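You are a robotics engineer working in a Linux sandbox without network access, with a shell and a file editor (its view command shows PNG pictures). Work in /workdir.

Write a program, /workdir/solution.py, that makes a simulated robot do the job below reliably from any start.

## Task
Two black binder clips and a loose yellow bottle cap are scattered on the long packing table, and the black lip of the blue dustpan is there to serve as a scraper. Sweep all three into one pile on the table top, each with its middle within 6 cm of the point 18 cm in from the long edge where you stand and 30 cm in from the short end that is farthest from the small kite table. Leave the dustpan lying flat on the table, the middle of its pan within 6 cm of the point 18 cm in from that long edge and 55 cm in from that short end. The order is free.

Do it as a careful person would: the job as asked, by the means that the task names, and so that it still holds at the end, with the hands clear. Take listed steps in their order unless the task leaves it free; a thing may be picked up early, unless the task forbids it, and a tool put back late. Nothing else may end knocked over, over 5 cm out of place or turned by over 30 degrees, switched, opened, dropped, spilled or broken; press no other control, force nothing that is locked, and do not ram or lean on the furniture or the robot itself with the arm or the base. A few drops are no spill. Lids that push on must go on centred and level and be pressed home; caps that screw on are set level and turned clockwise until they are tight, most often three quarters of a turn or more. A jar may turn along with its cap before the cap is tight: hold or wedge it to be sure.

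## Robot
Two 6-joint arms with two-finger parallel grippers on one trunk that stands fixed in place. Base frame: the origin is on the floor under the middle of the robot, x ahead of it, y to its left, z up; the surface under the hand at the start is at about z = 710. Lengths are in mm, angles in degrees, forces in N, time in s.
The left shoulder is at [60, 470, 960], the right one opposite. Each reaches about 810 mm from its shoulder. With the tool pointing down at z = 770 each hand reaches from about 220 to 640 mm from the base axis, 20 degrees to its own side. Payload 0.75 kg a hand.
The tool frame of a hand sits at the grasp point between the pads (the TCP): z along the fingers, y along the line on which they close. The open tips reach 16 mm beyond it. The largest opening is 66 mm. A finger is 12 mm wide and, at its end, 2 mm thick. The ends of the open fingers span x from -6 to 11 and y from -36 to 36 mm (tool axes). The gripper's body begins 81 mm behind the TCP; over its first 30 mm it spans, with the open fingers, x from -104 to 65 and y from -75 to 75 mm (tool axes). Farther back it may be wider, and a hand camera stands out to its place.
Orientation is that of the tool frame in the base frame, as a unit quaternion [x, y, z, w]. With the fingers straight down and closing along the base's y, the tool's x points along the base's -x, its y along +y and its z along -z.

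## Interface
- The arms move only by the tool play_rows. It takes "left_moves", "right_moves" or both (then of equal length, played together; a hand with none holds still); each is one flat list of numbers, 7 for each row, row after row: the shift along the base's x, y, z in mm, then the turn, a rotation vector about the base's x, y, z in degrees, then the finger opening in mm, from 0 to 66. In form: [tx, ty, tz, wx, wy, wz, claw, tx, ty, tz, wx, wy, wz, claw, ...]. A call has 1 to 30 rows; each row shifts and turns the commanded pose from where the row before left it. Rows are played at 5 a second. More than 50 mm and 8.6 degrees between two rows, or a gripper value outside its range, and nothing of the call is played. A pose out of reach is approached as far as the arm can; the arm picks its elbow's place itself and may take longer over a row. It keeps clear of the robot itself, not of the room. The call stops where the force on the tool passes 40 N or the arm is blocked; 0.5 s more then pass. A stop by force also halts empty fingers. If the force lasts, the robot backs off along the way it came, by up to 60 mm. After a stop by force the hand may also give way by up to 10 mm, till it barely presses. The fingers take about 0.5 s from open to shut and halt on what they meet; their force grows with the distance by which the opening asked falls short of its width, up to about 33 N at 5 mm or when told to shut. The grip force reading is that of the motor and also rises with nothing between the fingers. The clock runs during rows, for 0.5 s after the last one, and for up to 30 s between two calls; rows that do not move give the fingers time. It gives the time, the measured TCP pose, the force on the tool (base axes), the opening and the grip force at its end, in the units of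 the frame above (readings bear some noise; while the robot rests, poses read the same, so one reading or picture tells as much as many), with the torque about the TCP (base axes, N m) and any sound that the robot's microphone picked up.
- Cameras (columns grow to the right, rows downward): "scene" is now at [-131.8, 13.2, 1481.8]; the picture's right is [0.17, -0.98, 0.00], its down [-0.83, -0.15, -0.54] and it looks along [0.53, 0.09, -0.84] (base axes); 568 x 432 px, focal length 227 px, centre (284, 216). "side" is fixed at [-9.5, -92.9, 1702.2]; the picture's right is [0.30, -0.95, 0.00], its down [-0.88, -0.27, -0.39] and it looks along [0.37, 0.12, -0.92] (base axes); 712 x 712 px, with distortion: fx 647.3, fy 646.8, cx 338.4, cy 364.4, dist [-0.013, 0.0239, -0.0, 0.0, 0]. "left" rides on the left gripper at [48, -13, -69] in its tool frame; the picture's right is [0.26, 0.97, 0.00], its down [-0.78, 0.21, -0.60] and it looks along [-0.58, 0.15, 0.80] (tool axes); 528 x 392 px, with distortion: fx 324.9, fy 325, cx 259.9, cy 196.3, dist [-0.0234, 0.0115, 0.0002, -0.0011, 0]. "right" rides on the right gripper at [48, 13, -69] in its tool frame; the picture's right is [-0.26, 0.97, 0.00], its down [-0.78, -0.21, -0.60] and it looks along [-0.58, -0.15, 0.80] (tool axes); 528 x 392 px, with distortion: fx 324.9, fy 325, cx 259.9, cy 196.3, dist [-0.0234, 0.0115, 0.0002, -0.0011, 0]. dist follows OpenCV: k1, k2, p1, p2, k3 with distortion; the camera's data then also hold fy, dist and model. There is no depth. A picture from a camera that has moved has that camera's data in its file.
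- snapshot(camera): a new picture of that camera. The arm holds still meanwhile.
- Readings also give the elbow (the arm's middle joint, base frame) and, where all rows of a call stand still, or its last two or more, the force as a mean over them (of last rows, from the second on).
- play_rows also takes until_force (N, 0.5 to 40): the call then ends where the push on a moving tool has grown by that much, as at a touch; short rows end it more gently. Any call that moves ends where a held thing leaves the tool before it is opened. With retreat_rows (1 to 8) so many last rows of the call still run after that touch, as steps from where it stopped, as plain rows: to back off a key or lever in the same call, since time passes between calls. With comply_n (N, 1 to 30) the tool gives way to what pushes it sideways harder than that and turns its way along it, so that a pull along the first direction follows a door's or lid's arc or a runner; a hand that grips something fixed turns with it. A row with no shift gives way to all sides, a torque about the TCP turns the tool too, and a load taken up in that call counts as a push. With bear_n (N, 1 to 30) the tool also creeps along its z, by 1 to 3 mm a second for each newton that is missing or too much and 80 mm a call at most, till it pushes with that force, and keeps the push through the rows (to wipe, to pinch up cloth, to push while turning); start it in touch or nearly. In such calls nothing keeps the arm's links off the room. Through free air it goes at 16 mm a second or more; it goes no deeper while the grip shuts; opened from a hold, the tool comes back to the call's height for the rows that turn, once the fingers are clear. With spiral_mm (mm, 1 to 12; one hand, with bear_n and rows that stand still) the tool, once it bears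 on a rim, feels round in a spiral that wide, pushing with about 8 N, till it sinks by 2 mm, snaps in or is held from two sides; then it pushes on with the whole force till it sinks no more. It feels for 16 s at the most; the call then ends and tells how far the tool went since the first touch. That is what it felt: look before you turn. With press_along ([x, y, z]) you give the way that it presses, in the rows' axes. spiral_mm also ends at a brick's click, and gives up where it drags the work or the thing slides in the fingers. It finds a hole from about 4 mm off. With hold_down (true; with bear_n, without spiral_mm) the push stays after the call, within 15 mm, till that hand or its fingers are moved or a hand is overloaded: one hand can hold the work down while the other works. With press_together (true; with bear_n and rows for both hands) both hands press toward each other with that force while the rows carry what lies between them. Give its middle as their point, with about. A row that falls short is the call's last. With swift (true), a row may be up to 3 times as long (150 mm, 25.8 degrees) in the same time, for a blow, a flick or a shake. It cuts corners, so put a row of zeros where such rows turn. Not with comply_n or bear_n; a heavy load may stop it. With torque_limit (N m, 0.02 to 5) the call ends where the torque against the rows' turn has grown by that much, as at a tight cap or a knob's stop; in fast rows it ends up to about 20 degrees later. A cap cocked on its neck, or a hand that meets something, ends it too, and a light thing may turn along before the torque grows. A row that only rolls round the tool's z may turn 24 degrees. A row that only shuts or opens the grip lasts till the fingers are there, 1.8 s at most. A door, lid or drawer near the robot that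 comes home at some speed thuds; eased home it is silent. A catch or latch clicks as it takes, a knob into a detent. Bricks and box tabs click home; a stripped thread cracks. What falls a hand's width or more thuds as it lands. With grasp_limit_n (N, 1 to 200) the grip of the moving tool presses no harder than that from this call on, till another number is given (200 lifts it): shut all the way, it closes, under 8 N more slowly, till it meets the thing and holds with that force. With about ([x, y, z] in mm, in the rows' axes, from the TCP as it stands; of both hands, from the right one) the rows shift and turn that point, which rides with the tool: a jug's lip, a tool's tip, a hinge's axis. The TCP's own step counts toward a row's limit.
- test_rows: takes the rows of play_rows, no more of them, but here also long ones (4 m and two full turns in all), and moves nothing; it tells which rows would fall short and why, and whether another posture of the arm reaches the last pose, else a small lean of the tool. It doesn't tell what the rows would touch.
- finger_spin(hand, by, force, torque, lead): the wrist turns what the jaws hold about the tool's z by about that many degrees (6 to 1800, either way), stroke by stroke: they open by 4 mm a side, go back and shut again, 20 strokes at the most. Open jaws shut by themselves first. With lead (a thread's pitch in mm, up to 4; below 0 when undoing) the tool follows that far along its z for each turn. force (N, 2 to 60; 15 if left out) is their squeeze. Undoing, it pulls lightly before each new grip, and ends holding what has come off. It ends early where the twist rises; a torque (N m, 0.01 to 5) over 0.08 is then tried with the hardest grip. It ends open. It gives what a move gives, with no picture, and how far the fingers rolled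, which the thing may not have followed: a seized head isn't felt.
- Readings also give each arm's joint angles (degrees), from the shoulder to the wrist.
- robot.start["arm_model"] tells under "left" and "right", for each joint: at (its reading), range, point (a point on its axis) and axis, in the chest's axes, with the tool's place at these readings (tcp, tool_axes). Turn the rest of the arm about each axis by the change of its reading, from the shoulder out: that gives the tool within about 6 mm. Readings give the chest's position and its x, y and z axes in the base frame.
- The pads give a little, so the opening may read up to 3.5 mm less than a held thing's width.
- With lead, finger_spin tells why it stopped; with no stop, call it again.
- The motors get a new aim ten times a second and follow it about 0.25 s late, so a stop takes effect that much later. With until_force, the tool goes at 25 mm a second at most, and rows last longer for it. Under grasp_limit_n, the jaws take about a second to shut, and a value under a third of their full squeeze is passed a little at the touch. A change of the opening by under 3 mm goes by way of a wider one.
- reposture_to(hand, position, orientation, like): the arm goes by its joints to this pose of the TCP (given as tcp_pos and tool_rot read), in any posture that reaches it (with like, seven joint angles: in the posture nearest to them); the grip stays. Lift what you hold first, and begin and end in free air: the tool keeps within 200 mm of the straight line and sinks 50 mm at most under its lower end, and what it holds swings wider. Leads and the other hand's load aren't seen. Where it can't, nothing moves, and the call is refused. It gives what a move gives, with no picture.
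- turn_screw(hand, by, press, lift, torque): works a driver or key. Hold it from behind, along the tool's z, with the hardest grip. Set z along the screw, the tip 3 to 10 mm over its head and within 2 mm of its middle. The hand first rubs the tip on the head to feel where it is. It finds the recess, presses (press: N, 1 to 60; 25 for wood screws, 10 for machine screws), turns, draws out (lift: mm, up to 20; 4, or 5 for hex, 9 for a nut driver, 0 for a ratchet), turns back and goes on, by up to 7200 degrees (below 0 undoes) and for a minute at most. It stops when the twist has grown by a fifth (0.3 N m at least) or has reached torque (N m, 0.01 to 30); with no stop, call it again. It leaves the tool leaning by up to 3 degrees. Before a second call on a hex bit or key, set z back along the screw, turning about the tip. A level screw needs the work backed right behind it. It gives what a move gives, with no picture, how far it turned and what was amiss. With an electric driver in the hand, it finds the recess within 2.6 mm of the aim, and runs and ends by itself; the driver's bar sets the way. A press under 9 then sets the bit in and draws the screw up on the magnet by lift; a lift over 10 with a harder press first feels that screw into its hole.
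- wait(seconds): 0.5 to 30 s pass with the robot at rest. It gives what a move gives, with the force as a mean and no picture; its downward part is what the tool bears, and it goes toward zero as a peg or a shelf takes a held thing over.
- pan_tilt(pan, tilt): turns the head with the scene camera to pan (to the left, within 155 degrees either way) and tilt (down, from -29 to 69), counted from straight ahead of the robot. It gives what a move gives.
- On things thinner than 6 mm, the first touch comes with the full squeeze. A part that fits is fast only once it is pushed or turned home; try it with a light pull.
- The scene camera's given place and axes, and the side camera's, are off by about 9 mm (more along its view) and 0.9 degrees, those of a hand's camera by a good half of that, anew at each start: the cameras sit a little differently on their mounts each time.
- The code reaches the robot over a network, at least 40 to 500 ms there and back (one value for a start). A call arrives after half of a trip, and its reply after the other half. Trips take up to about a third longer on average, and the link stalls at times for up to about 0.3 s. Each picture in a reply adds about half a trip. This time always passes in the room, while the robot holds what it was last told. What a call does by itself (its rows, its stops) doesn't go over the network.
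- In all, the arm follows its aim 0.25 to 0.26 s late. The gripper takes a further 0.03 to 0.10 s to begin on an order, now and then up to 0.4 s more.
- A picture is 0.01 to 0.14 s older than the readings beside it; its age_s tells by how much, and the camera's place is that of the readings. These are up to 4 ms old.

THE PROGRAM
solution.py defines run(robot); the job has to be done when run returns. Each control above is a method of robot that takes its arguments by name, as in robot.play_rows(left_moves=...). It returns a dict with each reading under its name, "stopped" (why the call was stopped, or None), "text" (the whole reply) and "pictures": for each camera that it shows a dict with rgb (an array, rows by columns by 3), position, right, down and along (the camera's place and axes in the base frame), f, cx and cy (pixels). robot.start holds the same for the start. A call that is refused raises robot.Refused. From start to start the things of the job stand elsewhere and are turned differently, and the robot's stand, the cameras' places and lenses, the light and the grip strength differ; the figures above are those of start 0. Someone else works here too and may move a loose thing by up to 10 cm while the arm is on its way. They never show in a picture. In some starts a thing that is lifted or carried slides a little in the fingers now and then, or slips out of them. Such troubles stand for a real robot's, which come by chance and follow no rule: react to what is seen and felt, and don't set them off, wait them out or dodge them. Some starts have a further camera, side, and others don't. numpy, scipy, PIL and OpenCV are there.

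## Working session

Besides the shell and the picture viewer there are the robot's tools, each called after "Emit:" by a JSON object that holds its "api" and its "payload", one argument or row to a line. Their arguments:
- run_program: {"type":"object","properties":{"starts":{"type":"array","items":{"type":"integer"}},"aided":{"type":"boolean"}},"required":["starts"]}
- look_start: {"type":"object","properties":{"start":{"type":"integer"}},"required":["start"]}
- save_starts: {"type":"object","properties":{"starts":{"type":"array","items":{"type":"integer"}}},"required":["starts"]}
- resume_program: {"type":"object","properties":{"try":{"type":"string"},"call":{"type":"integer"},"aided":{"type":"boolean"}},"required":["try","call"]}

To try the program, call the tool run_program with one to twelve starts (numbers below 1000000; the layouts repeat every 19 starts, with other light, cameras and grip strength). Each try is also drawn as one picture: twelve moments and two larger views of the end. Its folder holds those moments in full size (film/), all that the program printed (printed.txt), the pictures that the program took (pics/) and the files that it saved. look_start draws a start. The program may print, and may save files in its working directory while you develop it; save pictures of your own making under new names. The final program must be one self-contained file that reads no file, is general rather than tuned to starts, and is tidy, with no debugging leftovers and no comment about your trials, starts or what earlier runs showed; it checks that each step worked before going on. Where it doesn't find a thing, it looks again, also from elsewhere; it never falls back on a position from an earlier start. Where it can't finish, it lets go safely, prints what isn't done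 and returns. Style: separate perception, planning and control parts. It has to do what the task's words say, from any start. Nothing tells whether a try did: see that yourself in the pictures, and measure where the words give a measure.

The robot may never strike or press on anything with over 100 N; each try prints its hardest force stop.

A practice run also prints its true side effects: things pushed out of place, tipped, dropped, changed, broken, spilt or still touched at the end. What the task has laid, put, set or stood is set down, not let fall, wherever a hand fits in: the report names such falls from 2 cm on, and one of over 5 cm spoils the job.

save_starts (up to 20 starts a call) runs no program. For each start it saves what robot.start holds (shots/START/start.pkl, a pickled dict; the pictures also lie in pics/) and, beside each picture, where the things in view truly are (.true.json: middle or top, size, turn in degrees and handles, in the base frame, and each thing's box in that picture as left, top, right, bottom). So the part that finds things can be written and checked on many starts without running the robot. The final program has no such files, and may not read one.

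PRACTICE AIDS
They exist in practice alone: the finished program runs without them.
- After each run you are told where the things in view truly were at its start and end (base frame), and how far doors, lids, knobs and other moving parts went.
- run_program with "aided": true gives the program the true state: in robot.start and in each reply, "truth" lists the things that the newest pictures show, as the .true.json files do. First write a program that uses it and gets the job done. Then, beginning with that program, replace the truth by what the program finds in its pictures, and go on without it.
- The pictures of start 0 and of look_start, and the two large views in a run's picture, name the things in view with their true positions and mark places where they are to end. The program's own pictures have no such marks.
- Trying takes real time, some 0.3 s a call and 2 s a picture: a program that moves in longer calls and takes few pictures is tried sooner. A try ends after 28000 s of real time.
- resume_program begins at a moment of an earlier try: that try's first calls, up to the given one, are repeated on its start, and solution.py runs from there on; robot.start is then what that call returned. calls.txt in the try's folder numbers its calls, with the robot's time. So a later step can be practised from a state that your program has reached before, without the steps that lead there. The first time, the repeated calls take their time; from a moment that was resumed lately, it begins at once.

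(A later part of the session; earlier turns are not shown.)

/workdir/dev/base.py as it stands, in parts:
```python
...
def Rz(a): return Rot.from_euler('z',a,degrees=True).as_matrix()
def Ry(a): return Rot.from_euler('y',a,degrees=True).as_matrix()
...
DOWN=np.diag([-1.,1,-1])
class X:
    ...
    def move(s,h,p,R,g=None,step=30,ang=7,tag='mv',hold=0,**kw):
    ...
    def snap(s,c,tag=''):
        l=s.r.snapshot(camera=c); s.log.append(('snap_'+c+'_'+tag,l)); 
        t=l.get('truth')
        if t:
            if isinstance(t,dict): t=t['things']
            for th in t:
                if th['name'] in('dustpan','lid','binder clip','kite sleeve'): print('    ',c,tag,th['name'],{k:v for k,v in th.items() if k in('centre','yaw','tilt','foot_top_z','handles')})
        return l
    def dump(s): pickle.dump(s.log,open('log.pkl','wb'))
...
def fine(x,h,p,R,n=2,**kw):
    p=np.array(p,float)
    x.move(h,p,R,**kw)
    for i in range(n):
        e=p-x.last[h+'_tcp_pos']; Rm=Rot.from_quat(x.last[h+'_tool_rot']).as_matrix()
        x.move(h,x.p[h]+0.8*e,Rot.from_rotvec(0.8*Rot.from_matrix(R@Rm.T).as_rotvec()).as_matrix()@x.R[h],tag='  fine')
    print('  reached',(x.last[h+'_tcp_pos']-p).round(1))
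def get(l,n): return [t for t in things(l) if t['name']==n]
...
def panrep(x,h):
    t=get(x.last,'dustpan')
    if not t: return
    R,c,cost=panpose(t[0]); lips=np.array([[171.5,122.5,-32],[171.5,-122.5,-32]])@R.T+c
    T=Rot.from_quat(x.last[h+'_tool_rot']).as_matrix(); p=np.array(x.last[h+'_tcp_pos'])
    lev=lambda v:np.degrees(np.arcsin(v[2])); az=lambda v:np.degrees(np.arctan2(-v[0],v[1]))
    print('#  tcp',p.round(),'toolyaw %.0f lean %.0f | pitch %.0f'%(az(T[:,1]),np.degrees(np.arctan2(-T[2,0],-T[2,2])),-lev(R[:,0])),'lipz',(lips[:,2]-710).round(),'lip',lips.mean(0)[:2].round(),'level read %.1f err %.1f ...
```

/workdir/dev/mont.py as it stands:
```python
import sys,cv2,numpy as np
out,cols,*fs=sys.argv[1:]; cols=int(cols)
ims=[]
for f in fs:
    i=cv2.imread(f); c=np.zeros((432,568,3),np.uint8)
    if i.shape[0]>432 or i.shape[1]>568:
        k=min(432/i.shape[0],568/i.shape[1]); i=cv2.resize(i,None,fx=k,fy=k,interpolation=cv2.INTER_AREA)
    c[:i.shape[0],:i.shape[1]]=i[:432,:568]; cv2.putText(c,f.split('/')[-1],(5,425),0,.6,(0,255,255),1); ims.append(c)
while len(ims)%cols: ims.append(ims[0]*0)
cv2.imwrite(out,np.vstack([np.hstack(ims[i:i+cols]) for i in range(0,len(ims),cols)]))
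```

```bash
cd /workdir/runs/; for d in $(ls -dt * | head -3); do echo $d;  grep "^#\|sleeve" $d/printed.txt | sed 's/grip in pan/g/; s/toolyaw/y/; s/level read/lv/; s/\.0\([],]\)/\1/g; s/\.\([] ]\)/\1/g; s/#  tcp \[[^]]*\]//; s/(\[340, 313, 718\], 0), //; s/ c[0-9.]* / /; s/ yawerr [-0-9.]*//'; done
```

```text
006_start43
 y 88 lean 0 | pitch 0 lipz [-0  0] lip [ 400 -130] lv 0.4 err -0.4 g [-77   0  47] op 65.8 [([509, 136, 718], 0), ([320, 30, 717], 0)]
 y 88 lean 0 | pitch 0 lipz [-0  0] lip [ 399 -130] lv 0.4 err -0.4 g [-77  -0  46] op 21.7 [([509, 136, 718], 0), ([320, 30, 717], 0)]
 y 88 lean 15 | pitch 11 lipz [15 -1] lip [ 382 -118] lv 3.5 err 0.0 g [-82  -2  48] op 21.7 [([509, 136, 718], 0), ([320, 30, 717], 0)]
 y 89 lean 30 | pitch 23 lipz [23  0] lip [ 372 -103] lv 3.5 err 1.9 g [-88  -3  47] op 21.6 [([509, 136, 718], 0), ([320, 30, 717], 0)]
 y 89 lean 36 | pitch 31 lipz [53 32] lip [ 369 -121] lv 3.4 err 1.5 g [-91  -4  45] op 21.4 [([509, 136, 718], 0), ([320, 30, 717], 0)]
# push cap
 y 69 lean 36 | pitch 27 lipz [58 64] lip [333 -10] lv 1.7 err -3.2 g [-88  -2  47] op 22.5 [([509, 136, 718], 0), ([320, 30, 717], 0)]
 y 68 lean 26 | pitch 4 lipz [115  75] lip [328  22] lv 1.8 err 7.8 g [-82   1  47] op 22.0 [([509, 136, 718], 0), ([320, 30, 717], 0)]
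 y 70 lean 25 | pitch 4 lipz [113  73] lip [336  93] lv 1.4 err 8.1 g [-82   1  46] op 22.0 [([509, 136, 718], 0), ([320, 30, 717], 0)]
 y 71 lean 25 | pitch 26 lipz [0 0] lip [379 112] lv 1.4 err -1.4 g [-85  -0  45] op 21.4 [([509, 136, 718], 0), ([320, 30, 717], 0)]
 y 71 lean 23 | pitch 22 lipz [-0 -0] lip [371 102] lv 1.8 err -1.8 g [-84  -1  46] op 21.4 [([509, 136, 718], 0), ([320, 30, 717], 0)]
 y 70 lean 20 | pitch 44 lipz [56 58] lip [381  99] lv 1.1 err -1.5 g [-88   3  43] op 21.4 [([509, 136, 718], 0), ([320, 30, 717], 0)]
# drag clip over sleeves
 y 31 lean 19 | pitch 44 lipz [43 52] lip [537 129] lv -0.2 err -2.1 g [-88   5  42] op 21.4 [([509, 136, 718], 0), ([320, 30, 717], 0)]
 y 30 lean 10 | pitch 36 lipz [-0 -0] lip [540 143] lv 2.7 err -2.7 g [-87   3  43] op 21.3 [([465, 108, 718], 0), ([320, 30, 717], 0)]
 y 30 lean 8 | pitch 31 lipz [-0 -0] lip [496 144] lv 1.8 err -1.8 g [-87   4  43] op 21.3 [([454, 102, 718], 0), ([320, 30, 717], 0)]
 y 30 lean 8 | pitch 32 lipz [-0 -0] lip [433 139] lv 1.6 err -1.6 g [-87   5  43] op 21.3 [([405, 85, 718], 0), ([320, 30, 717], 0)]
 y 30 lean 9 | pitch 35 lipz [-0 -1] lip [441 136] lv 2.4 err -2.3 g [-88   4  43] op 21.3 [([404, 85, 718], 0), ([320, 30, 717], 0)]
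 y 30 lean 18 | pitch 45 lipz [24 34] lip [440 120] lv -1.3 err -1.0 g [-89   5  39] op 21.3 [([404, 84, 718], 0), ([320, 30, 717], 0)]
# push over sleeves
 y 86 lean 29 | pitch 36 lipz [35 30] lip [380 123] lv 0.2 err 1.1 g [-89  -1  45] op 21.3 [([404, 84, 718], 0), ([320, 30, 717], 0)]
 y 95 lean 30 | pitch 35 lipz [53 48] lip [409 127] lv -0.8 err 2.2 g [-89  -1  45] op 21.3 [([404, 84, 718], 0), ([320, 30, 717], 0)]
 y 96 lean 26 | pitch 26 lipz [-1 -1] lip [404 124] lv 0.3 err -0.3 g [-87  -3  47] op 21.5 [([404, 63, 718], 0), ([320, 30, 717], 0)]
 y 95 lean 34 | pitch 24 lipz [1 0] lip [398 206] lv -1.8 err 1.8 g [-88  -4  46] op 21.3 [([404, 63, 718], 0), ([320, 30, 717], 0)]
# drag back
 y 96 lean 33 | pitch 19 lipz [-0  2] lip [392 131] lv -0.1 err -0.4 g [-88  -4  46] op 21.3 [([404, 63, 718], 0), ([320, 30, 717], 0)]
 y 95 lean 29 | pitch 37 lipz [20 27] lip [408 109] lv 1.2 err -2.7 g [-89  -2  45] op 21.3 [([404, 62, 718], 0), ([320, 30, 717], 0)]
# kite
 y 15 lean 29 | pitch 34 lipz [47 64] lip [ 539 -159] lv -2.8 err -1.3 g [-91   3  38] op 21.3 [([404, 62, 718], 0), ([320, 30, 717], 0)]
 y 15 lean 26 | pitch 28 lipz [-0 -0] lip [ 524 -145] lv -0.2 err 0.2 g [-90   2  40] op 21.6 [([404, 62, 718], 0), ([320, 30, 717], 0)]
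 y 15 lean 25 | pitch 26 lipz [0 0] lip [ 651 -140] lv -0.4 err 0.4 g [-88   1  43] op 21.6 [([404, 62, 718], 0), ([320, 30, 717], 0)]
 y 15 lean 24 | pitch 23 lipz [1 7] lip [ 535 -148] lv -1.3 err -0.1 g [-89   3  42] op 21.6 [([404, 62, 718], 0), ([320, 30, 717], 0)]
006_start5
 y 88 lean 0 | pitch 0 lipz [-0  0] lip [ 400 -130] lv 0.2 err -0.2 g [-76   1  46] op 65.9 [([509, 136, 718], 0), ([320, 30, 717], 0)]
 y 88 lean 0 | pitch 0 lipz [ 0 -0] lip [ 400 -130] lv 0.2 err -0.2 g [-77  -0  46] op 21.7 [([509, 136, 718], 0), ([320, 30, 717], 0)]
 y 88 lean 15 | pitch 11 lipz [17 -1] lip [ 380 -119] lv 3.6 err 0.4 g [-81  -2  49] op 21.7 [([509, 136, 718], 0), ([320, 30, 717], 0)]
 y 89 lean 30 | pitch 24 lipz [21 -1] lip [ 372 -103] lv 3.6 err 1.5 g [-89  -3  48] op 21.7 [([509, 136, 718], 0), ([320, 30, 717], 0)]
 y 89 lean 36 | pitch 32 lipz [51 26] lip [ 368 -124] lv 3.7 err 2.1 g [-91  -3  46] op 21.7 [([509, 136, 718], 0), ([320, 30, 717], 0)]
# push cap
 y 68 lean 36 | pitch 31 lipz [47 49] lip [342 -26] lv 1.2 err -1.7 g [-88  -2  47] op 23.4 [([509, 136, 718], 0), ([320, 30, 717], 0)]
 y 69 lean 26 | pitch 9 lipz [101  54] lip [340  17] lv 1.7 err 9.4 g [-87  -0  44] op 22.6 [([509, 136, 718], 0), ([320, 30, 717], 0)]
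 y 70 lean 25 | pitch 5 lipz [105  68] lip [356  93] lv 1.1 err 7.4 g [-89   0  42] op 21.0 [([509, 136, 718], 0), ([320, 30, 717], 0)]
 y 70 lean 25 | pitch 26 lipz [-1 -1] lip [387 118] lv 1.1 err -1.1 g [-91  -0  40] op 20.2 [([509, 136, 718], 0), ([320, 30, 717], 0)]
 y 71 lean 23 | pitch 23 lipz [0 0] lip [378 107] lv 1.4 err -1.4 g [-90  -1  40] op 20.2 [([509, 136, 718], 0), ([320, 30, 717], 0)]
 y 70 lean 20 | pitch 41 lipz [67 63] lip [391 114] lv 1.4 err -0.6 g [-93   3  38] op 20.2 [([509, 136, 718], 0), ([320, 30, 717], 0)]
# drag clip over sleeves
 y 32 lean 20 | pitch 40 lipz [60 72] lip [557 141] lv 0.2 err -2.8 g [-92   5  36] op 20.2 [([509, 136, 718], 0), ([320, 30, 717], 0)]
 y 31 lean 9 | pitch 35 lipz [0 0] lip [548 149] lv 2.8 err -2.8 g [-92   3  38] op 20.2 [([494, 113, 718], 0), ([320, 30, 717], 0)]
 y 31 lean 8 | pitch 31 lipz [-1 -1] lip [498 148] lv 2.2 err -2.2 g [-93   4  38] op 20.2 [([463, 105, 718], 0), ([320, 30, 717], 0)]
 y 31 lean 8 | pitch 32 lipz [ 1 -0] lip [438 142] lv 1.8 err -1.6 g [-93   4  37] op 20.2 [([406, 98, 718], 0), ([320, 30, 717], 0)]
 y 31 lean 9 | pitch 35 lipz [-0  0] lip [447 139] lv 2.6 err -2.7 g [-93   4  36] op 20.2 [([406, 98, 718], 0), ([320, 30, 717], 0)]
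 y 32 lean 18 | pitch 37 lipz [44 58] lip [466 135] lv -1.4 err -1.8 g [-93   4  35] op 20.2 [([406, 98, 718], 0), ([320, 30, 717], 0)]
# push over sleeves
 y 86 lean 29 | pitch 33 lipz [48 46] lip [382 139] lv 0.0 err 0.3 g [-92  -1  39] op 20.2 [([406, 98, 718], 0), ([320, 30, 717], 0)]
 y 96 lean 30 | pitch 32 lipz [65 65] lip [406 141] lv -1.0 err 0.9 g [-93  -1  39] op 20.2 [([406, 98, 718], 0), ([320, 30, 717], 0)]
 y 96 lean 26 | pitch 27 lipz [0 0] lip [402 128] lv 0.1 err -0.1 g [-92  -2  40] op 20.2 [([405, 71, 718], 0), ([320, 30, 717], 0)]
 y 96 lean 34 | pitch 24 lipz [-0  5] lip [400 212] lv -1.9 err 0.7 g [-93  -3  39] op 20.2 [([405, 71, 718], 0), ([320, 30, 717], 0)]
# drag back
 y 97 lean 33 | pitch 21 lipz [-0 -0] lip [390 131] lv -0.6 err 0.7 g [-93  -4  39] op 20.2 [([405, 69, 718], 0), ([320, 30, 717], 0)]
 y 96 lean 29 | pitch 33 lipz [41 38] lip [404 127] lv 1.2 err -0.6 g [-93  -2  39] op 20.2 [([405, 69, 718], 0), ([320, 30, 717], 0)]
# kite
 y 16 lean 29 | pitch 30 lipz [63 84] lip [ 557 -157] lv -3.1 err -1.9 g [-95   2  33] op 20.2 [([405, 69, 718], 0), ([320, 30, 717], 0)]
 y 16 lean 25 | pitch 28 lipz [1 3] lip [ 529 -144] lv 0.2 err -0.7 g [-94   3  34] op 20.2 [([405, 69, 718], 0), ([320, 30, 717], 0)]
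 y 16 lean 25 | pitch 27 lipz [-1 -1] lip [ 653 -139] lv -0.1 err 0.1 g [-93   1  36] op 20.2 [([405, 69, 718], 0), ([320, 30, 717], 0)]
 y 16 lean 24 | pitch 24 lipz [0 5] lip [ 536 -143] lv -1.3 err 0.2 g [-95   3  35] op 20.2 [([405, 69, 718], 0), ([320, 30, 717], 0)]
006_start24
 y 88 lean 0 | pitch 0 lipz [-0  0] lip [ 400 -130] lv 0.3 err -0.3 g [-75  -1  47] op 65.7 [([509, 136, 718], 0), ([320, 30, 717], 0)]
 y 88 lean 0 | pitch 0 lipz [-0  0] lip [ 400 -130] lv 0.1 err -0.1 g [-76  -0  46] op 21.5 [([509, 136, 718], 0), ([320, 30, 717], 0)]
 y 88 lean 15 | pitch 11 lipz [16 -0] lip [ 382 -119] lv 3.4 err 0.4 g [-80  -2  49] op 21.5 [([509, 136, 718], 0), ([320, 30, 717], 0)]
 y 88 lean 30 | pitch 23 lipz [23  0] lip [ 373 -103] lv 3.7 err 1.7 g [-87  -3  47] op 21.5 [([509, 136, 718], 0), ([320, 30, 717], 0)]
 y 89 lean 36 | pitch 31 lipz [53 31] lip [ 371 -122] lv 3.3 err 1.8 g [-90  -4  46] op 21.5 [([509, 136, 718], 0), ([320, 30, 717], 0)]
# push cap
 y 68 lean 36 | pitch 28 lipz [56 61] lip [335 -13] lv 1.4 err -2.5 g [-87  -2  47] op 22.5 [([509, 136, 718], 0), ([320, 30, 717], 0)]
 y 69 lean 26 | pitch 4 lipz [114  73] lip [330  22] lv 1.7 err 7.9 g [-82   1  48] op 22.4 [([509, 136, 718], 0), ([320, 30, 717], 0)]
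 y 71 lean 25 | pitch 4 lipz [110  71] lip [336  93] lv 1.3 err 7.9 g [-81   1  46] op 21.9 [([509, 136, 718], 0), ([320, 30, 717], 0)]
 y 71 lean 25 | pitch 26 lipz [0 1] lip [383 114] lv 1.2 err -1.2 g [-84   0  44] op 21.2 [([509, 136, 718], 0), ([320, 30, 717], 0)]
 y 71 lean 23 | pitch 23 lipz [-1 -1] lip [373 102] lv 1.6 err -1.6 g [-83  -1  45] op 21.3 [([509, 136, 718], 0), ([320, 30, 717], 0)]
 y 70 lean 20 | pitch 44 lipz [58 59] lip [382 100] lv 1.3 err -1.5 g [-86   3  43] op 21.5 [([509, 136, 718], 0), ([320, 30, 717], 0)]
# drag clip over sleeves
 y 32 lean 20 | pitch 44 lipz [36 47] lip [533 131] lv 0.6 err -3.2 g [-93   5  52] op 21.5 [([509, 136, 718], 0), ([320, 30, 717], 0)]
 y 31 lean 8 | pitch 31 lipz [-1 -1] lip [548 151] lv 2.3 err -2.3 g [-85   4  43] op 21.6 [([470, 109, 718], 0), ([320, 30, 717], 0)]
 y 31 lean 8 | pitch 31 lipz [-1 -1] lip [489 145] lv 2.2 err -2.2 g [-85   4  43] op 21.5 [([454, 98, 718], 0), ([320, 30, 717], 0)]
 y 31 lean 9 | pitch 32 lipz [0 0] lip [429 139] lv 2.0 err -2.0 g [-86   5  42] op 21.5 [([400, 86, 718], 0), ([320, 30, 717], 0)]
 y 31 lean 10 | pitch 36 lipz [-0 -0] lip [435 136] lv 2.7 err -2.7 g [-86   4  42] op 21.5 [([400, 86, 718], 0), ([320, 30, 717], 0)]
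 y 32 lean 18 | pitch 44 lipz [25 37] lip [439 122] lv -1.6 err -1.1 g [-88   4  38] op 21.8 [([400, 86, 718], 0), ([320, 30, 717], 0)]
# push over sleeves
 y 87 lean 29 | pitch 36 lipz [35 39] lip [381 123] lv -0.3 err -0.8 g [-87  -1  44] op 21.8 [([400, 86, 718], 0), ([320, 30, 717], 0)]
 y 97 lean 30 | pitch 35 lipz [56 54] lip [407 125] lv -0.9 err 1.4 g [-88  -2  44] op 21.8 [([400, 86, 718], 0), ([320, 30, 717], 0)]
 y 97 lean 25 | pitch 27 lipz [-1 -1] lip [400 121] lv 0.2 err -0.2 g [-86  -3  46] op 21.8 [([397, 50, 718], 0), ([320, 30, 717], 0)]
 y 97 lean 34 | pitch 24 lipz [-0 -0] lip [395 202] lv -1.7 err 1.7 g [-87  -3  46] op 21.8 [([397, 50, 718], 0), ([320, 30, 717], 0)]
# drag back
 y 97 lean 33 | pitch 20 lipz [ 0 -1] lip [384 124] lv -0.6 err 0.8 g [-87  -3  46] op 21.8 [([397, 50, 718], 0), ([320, 30, 717], 0)]
 y 97 lean 29 | pitch 36 lipz [31 24] lip [402 108] lv 1.1 err 0.6 g [-88  -1  45] op 21.8 [([397, 50, 718], 0), ([320, 30, 717], 0)]
# kite
 y 17 lean 29 | pitch 34 lipz [48 69] lip [ 539 -157] lv -3.3 err -1.4 g [-90   3  38] op 21.8 [([397, 50, 718], 0), ([320, 30, 717], 0)]
 y 16 lean 26 | pitch 28 lipz [-0 -0] lip [ 522 -144] lv -0.1 err 0.1 g [-88   3  40] op 21.8 [([397, 50, 718], 0), ([320, 30, 717], 0)]
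 y 17 lean 25 | pitch 26 lipz [-0  0] lip [ 648 -139] lv -0.2 err 0.1 g [-87   1  43] op 21.8 [([397, 50, 718], 0), ([320, 30, 717], 0)]
 y 16 lean 24 | pitch 24 lipz [ 2 -1] lip [ 529 -146] lv -1.2 err 1.8 g [-88   2  42] op 21.8 [([397, 50, 718], 0), ([320, 30, 717], 0)]
```

```bash
cd /workdir; cat >> dev/base.py <<'EOF'
import builtins
def print(*a):
    with open('dbg.txt','a') as f: builtins.print(*a,file=f)
CAM={'left':(np.array([48,-13,-69.]),np.array([[.26,.97,0],[-.78,.21,-.6],[-.58,.15,.8]])),'right':(np.array([48,13,-69.]),np.array([[-.26,.97,0],[-.78,-.21,-.6],[-.58,-.15,.8]]))}
def lookat(h,eye,at):
    a=np.array(at,float)-eye; a/=np.linalg.norm(a); d=np.array([0,-1. if h=='left' else 1,0]); d-=a*(d@a); d/=np.linalg.norm(d)
    R=Rot.from_matrix(np.array([np.cross(d,a),d,a]).T@CAM[h][1]).as_matrix()
    return eye-R@CAM[h][0],R
EOF
cat dev/base.py > solution.py; cat >> solution.py <<'EOF'
def run(robot):
    np.set_printoptions(suppress=True)
    x=X(robot); x.objs=1
    G=np.array([-240.,0,46])
    def pose(lip,yaw,pitch,rho,dz=0):
        return np.r_[lip,710+dz]+Rz(yaw)@Ry(pitch)@G, Rz(yaw)@Ry(pitch-rho)@DOWN
    def go(*a,**k): x.move(h,*pose(*a),hold=1,**k); panrep(x,h); assert x.last[h+'_opening']>5
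    def grab(lean):
        pan=get(x.snap('scene','a'),'dustpan')[0]
        for dz in (80,60):
            H=np.array(pan['handles'][0]); yaw=pan['yaw']; R=Rz(yaw)@Ry(-lean)@DOWN; u=Rz(yaw)[:,0]
            H=H+54*u+[0,0,-4]
            x.move(h,H+[0,0,dz],R); pan=get(x.snap(h,'pre'),'dustpan')[0]
        fine(x,h,H,R,step=15,n=1); panrep(x,h); x.snap(h,'at')
        x.move(h,x.p[h],x.R[h],g=0,hold=3); panrep(x,h)
        return H[:2]+236*u[:2],yaw
    try:
        x.last=robot.pan_tilt(pan=0,tilt=66)
        x.move('left',*lookat('left',np.array([350,430,1120.]),[300,220,710])); x.snap('left','obs')
        x.move('right',*lookat('right',np.array([350,-330,1120.]),[310,20,710])); x.snap('right','obs')
        h='right'; lip,yaw=grab(0)
        go(lip,yaw,15,20,step=10); go(lip,yaw,35,45,step=10); go(lip,yaw,35,48,60,step=10); x.snap('right','up'); x.snap('scene','up')
        go((520,-150),0,50,48,60); go((450,-180),-70,40,48,60);x.snap('scene','up'); go((450,-200),-70,30,40,0); go((450,-200),-70,15,20,0);go((450,-200),-70,0,0,-10,step=10)
        x.move(h,x.p[h],x.R[h],g=66,hold=3); x.move(h,x.p[h]+[0,0,150],x.R[h]); panrep(x,h)
        x.move('right',*lookat('right',np.array([350,-330,1120.]),[310,20,710]))
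        h='left'; lip,yaw=grab(10)
        go(lip,yaw,15,25,step=10); go(lip,yaw,35,45,step=10); go(lip,yaw,35,48,60,step=10); x.snap('scene','up')
        print('# push into sleeve ends')
        go((460,290),0,30,48,60); x.snap('scene','up');x.snap('right','up'); go((460,290),0,30,38); go((580,290),0,30,38,step=12); x.snap('scene','up');x.snap('right','up')
        print('# drag back')
        go((470,290),0,30,38,step=12); x.snap('scene','up');go((470,290),0,35,48,60)
        print('# push across')
        go((500,420),-90,35,48,60); go((500,420),-90,30,38);go((500,200),-90,30,38,step=12); x.snap('scene','up');x.snap('right','up')
        print('# steep')
        go((500,190),-90,40,38);go((500,150),-90,40,38,step=10);go((500,150),-90,48,38);go((500,110),-90,48,38,step=10);x.snap('scene','up');x.snap('right','up');go((490,110),-90,55,38);go((470,80),-90,55,38,step=10);x.snap('scene','up')
    finally: x.dump()
EOF
cat > dev/show.sh <<'EOF'
grep "^#\|sleeve" $1/dbg.txt | sed 's/grip in pan/g/; s/toolyaw/y/; s/level read/lv/; s/\.0\([],]\)/\1/g; s/\.\([] ]\)/\1/g; s/#  tcp \[[^]]*\]//; s/(\[340, 313, 718\], 0), //; s/, (\[320, 30, 717\], 0)//; s/(\[509, 136, 718\], 0)//;s/ c[0-9.]* / /; s/ yawerr [-0-9.]*//'
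EOF
```

```text
(no output)
```

Emit:
{"api": "run_program", "payload": {
  "starts": [24],
  "aided": true
}}

```text
start 24: the program crashed; ended at 5 s after 3 calls; force stops 0; side effects: none; picture: runs/007_start24/film.png
truly, at the start (base frame, mm): binder clip middle [340.0, 313.0, 718.0], turned -51.0 degrees; packing table front top [350.0, -310.0, 710.0], turned -90.0 degrees; binder clip middle [509.0, 136.0, 718.0], turned 68.0 degrees; lid middle [320.0, 30.0, 717.0], turned -90.0 degrees; dustpan middle [393.0, -301.0, 742.0], turned 88.0 degrees
truly, at the end (base frame, mm): binder clip middle [340.0, 313.0, 718.0], turned -51.0 degrees; packing table front top [350.0, -310.0, 710.0], turned -90.0 degrees; binder clip middle [509.0, 136.0, 718.0], turned 68.0 degrees; lid middle [320.0, 30.0, 717.0], turned -90.0 degrees; dustpan middle [393.0, -301.0, 742.0], turned 88.0 degrees
Traceback (most recent call last):
  File "solution.py", line 87, in run
    x.move('right',*lookat('right',np.array([350,-330,1120.]),[310,20,710])); x.snap('right','obs')
                    ~~~~~~^^^^^^^^^^^^^^^^^^^^^^^^^^^^^^^^^^^^^^^^^^^^^^^^^
  File "solution.py", line 65, in lookat
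    a=np.array(at,float)-eye; a/=np.linalg.norm(a); d=np.array([0,-1. if h=='left' else 1,0]); d-=a*(d@a); d/=np.linalg.norm(d)
                                                                                               ^^^^^^^^^^
numpy._core._exceptions._UFuncOutputCastingError: Cannot cast ufunc 'subtract' output from dtype('float64') to dtype('int64') with casting rule 'same_kind'
```

```bash
cd /workdir/runs/; d=$(ls -dt * | head -1); sh ../dev/show.sh $d; cd $d/pics; ls *.png | tr '\n' ' '; python3 /workdir/dev/mont.py /workdir/pics/a.png 3 $(ls *.png | tail -n +5 | sed -n '1,2p;7p') $(ls *.png | tail -8 | sed -n '1,5p;8p')
```

```text
000_left.png 000_right.png 000_scene.png 000_side.png 003_left.png 
```

View /workdir/pics/a.png

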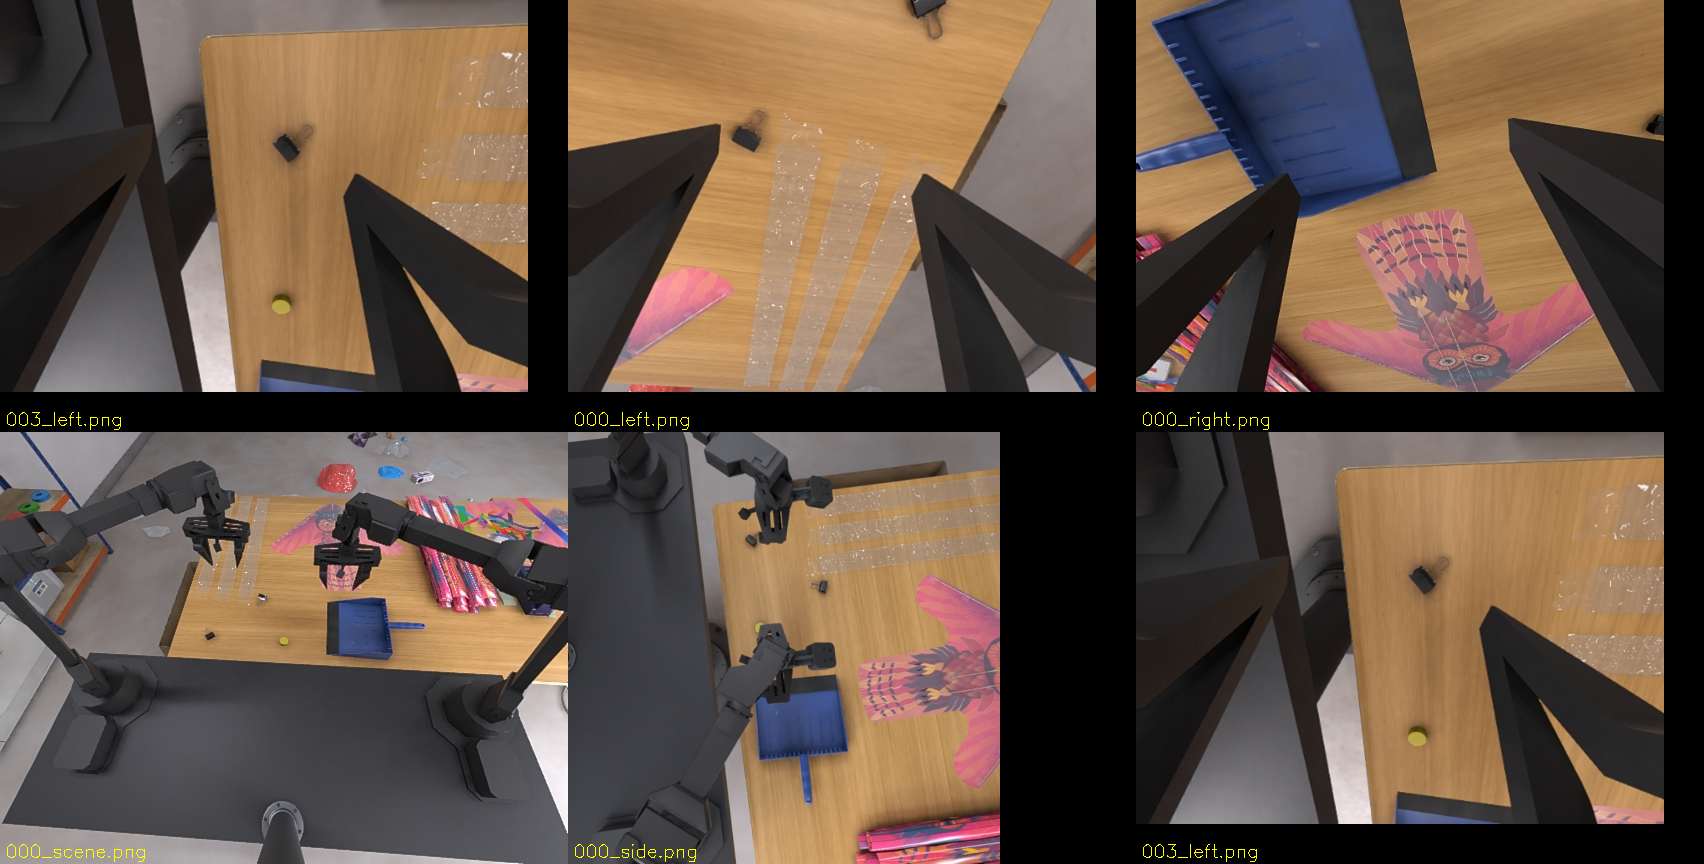

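```bash
cd /workdir; sed -i "s/if h=='left' else 1,0\]/if h=='left' else 1.,0]/" solution.py dev/base.py
```

```text
(no output)
```

Emit:
{"api": "run_program", "payload": {
  "starts": [24],
  "aided": true
}}

```text
start 24: the program ran to its end; ended at 89 s after 65 calls; force stops 0; side effects: sleeve was pushed out of place; sleeve was pushed out of place; sleeve was pushed out of place; dustpan is still touched; picture: runs/008_start24/film.png
truly, at the start (base frame, mm): binder clip middle [340.0, 313.0, 718.0], turned -51.0 degrees; packing table front top [350.0, -310.0, 710.0], turned -90.0 degrees; binder clip middle [509.0, 136.0, 718.0], turned 68.0 degrees; lid middle [320.0, 30.0, 717.0], turned -90.0 degrees; dustpan middle [393.0, -301.0, 742.0], turned 88.0 degrees
truly, at the end (base frame, mm): binder clip middle [340.0, 313.0, 718.0], turned -51.0 degrees; packing table front top [350.0, -310.0, 710.0], turned -90.0 degrees; binder clip middle [524.0, 45.0, 718.0], turned 13.0 degrees; lid middle [320.0, 30.0, 717.0], turned -90.0 degrees; dustpan middle [468.0, 149.0, 869.0], turned -94.0 degrees
```

```bash
cd /workdir/runs/; d=$(ls -dt * | head -1); sh ../dev/show.sh $d; cd $d/pics; ls *.png | tr '\n' ' '; python3 /workdir/dev/mont.py /workdir/pics/a.png 3 $(ls *.png | tail -n +5 | sed -n '2p;5p;7p') $(ls *.png | tail -8 | sed -n '1,5p;8p')
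```

```text
 y 88 lean 0 | pitch 0 lipz [-0  0] lip [ 400 -130] lv 0.3 err -0.3 g [-64  -0  47] op 65.7 []
 y 88 lean 0 | pitch 0 lipz [-0  0] lip [ 400 -130] lv 0.2 err -0.2 g [-65   0  46] op 21.6 []
 y 88 lean 5 | pitch 10 lipz [17  0] lip [ 386 -126] lv 3.6 err 0.4 g [-66   0  48] op 21.6 []
 y 88 lean 9 | pitch 26 lipz [22  8] lip [ 386 -109] lv 3.4 err -0.1 g [-70  -0  48] op 21.6 []
 y 88 lean 12 | pitch 29 lipz [73 55] lip [ 385 -113] lv 3.8 err 0.5 g [-71  -0  49] op 21.5 []
 y -0 lean -2 | pitch 42 lipz [70 80] lip [ 554 -168] lv 0.3 err -2.8 g [-76   3  45] op 21.5 []
 y -70 lean 9 | pitch 30 lipz [85 85] lip [ 459 -218] lv -0.2 err 0.2 g [-76  -1  43] op 21.5 []
 y -70 lean 12 | pitch 26 lipz [0 1] lip [ 449 -222] lv -1.2 err 1.2 g [-76  -2  43] op 21.5 []
 y -70 lean 7 | pitch 15 lipz [-1 -1] lip [ 448 -211] lv -0.1 err 0.1 g [-74  -2  46] op 21.5 []
 y -70 lean 1 | pitch -0 lipz [ 2 -0] lip [ 449 -204] lv 1.0 err -0.4 g [-70  -1  47] op 21.5 []
 y -70 lean 3 | pitch -0 lipz [0 0] lip [ 447 -205] lv -1.1 err 1.1 g [-69  -5 167] op 65.6 []
 y -72 lean 9 | pitch -0 lipz [0 0] lip [ 447 -205] lv -0.5 err 0.5 g [-70  -1  43] op 66.1 []
 y -72 lean 10 | pitch -0 lipz [0 0] lip [ 436 -209] lv -0.5 err 0.5 g [-69   1  42] op 21.5 []
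 y -72 lean 7 | pitch 9 lipz [0 0] lip [ 432 -208] lv -1.7 err 1.7 g [-70   1  43] op 21.5 []
 y -72 lean 9 | pitch 32 lipz [5 5] lip [ 439 -219] lv -1.2 err 1.2 g [-73   1  42] op 20.8 []
 y -73 lean 11 | pitch 31 lipz [51 51] lip [ 438 -224] lv -1.5 err 1.5 g [-73  -0  42] op 20.8 []
# push into sleeve ends
 y -0 lean 18 | pitch 23 lipz [94 85] lip [485 279] lv 0.1 err 1.9 g [-74  -0  40] op 20.8 []
 y -0 lean 8 | pitch 32 lipz [2 5] lip [463 280] lv -0.6 err -0.3 g [-74   1  40] op 20.8 []
 y -0 lean 8 | pitch 32 lipz [-0 -0] lip [577 277] lv -0.7 err 0.7 g [-73  -0  41] op 20.8 []
# drag back
 y 0 lean 7 | pitch 31 lipz [-1 -1] lip [473 281] lv -0.0 err 0.0 g [-74   0  41] op 20.8 []
 y 0 lean 12 | pitch 28 lipz [77 81] lip [491 284] lv 0.6 err -1.6 g [-74   0  40] op 20.8 []
# push across
 y -90 lean 14 | pitch 27 lipz [84 95] lip [479 390] lv -1.9 err -0.6 g [-74   1  42] op 20.8 []
 y -90 lean 9 | pitch 31 lipz [0 8] lip [484 418] lv -1.4 err -0.4 g [-73   1  42] op 21.2 []
 y -90 lean 8 | pitch 28 lipz [0 5] lip [479 191] lv -3.3 err 2.1 g [-73   1  42] op 21.2 [([531, 101, 718], 0)]
# steep
 y -90 lean -1 | pitch 38 lipz [4 1] lip [482 180] lv -2.6 err 3.3 g [-72   0  42] op 21.2 [([533, 98, 719], 0)]
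 y -90 lean -1 | pitch 40 lipz [ 2 -0] lip [485 148] lv -2.0 err 2.6 g [-73  -0  42] op 21.2 [([533, 98, 719], 0)]
 y -89 lean -9 | pitch 48 lipz [-0  3] lip [489 145] lv -1.7 err 1.0 g [-73  -0  42] op 21.2 [([533, 98, 719], 0)]
 y -89 lean -10 | pitch 48 lipz [-0  2] lip [489 108] lv -1.6 err 1.2 g [-72  -0  42] op 21.2 [([536, 78, 718], 0)]
 y -89 lean -16 | pitch 54 lipz [ 3 -0] lip [484 102] lv -1.5 err 2.2 g [-72  -0  42] op 21.2 [([534, 74, 718], 0)]
 y -89 lean -17 | pitch 55 lipz [-0  0] lip [463  77] lv -1.5 err 1.4 g [-72   0  41] op 21.2 [([524, 45, 718], 0)]
000_left.png 000_right.png 000_scene.png 000_side.png 003_left.png 006_right.png 007_scene.png 009_right.png 011_right.png 015_right.png 021_right.png 022_scene.png 026_scene.png 035_scene.png 037_left.png 039_left.png 043_left.png 049_scene.png 051_scene.png 052_right.png 055_scene.png 056_right.png 058_scene.png 064_scene.png 065_right.png 071_scene.png 072_right.png 075_scene.png 
```

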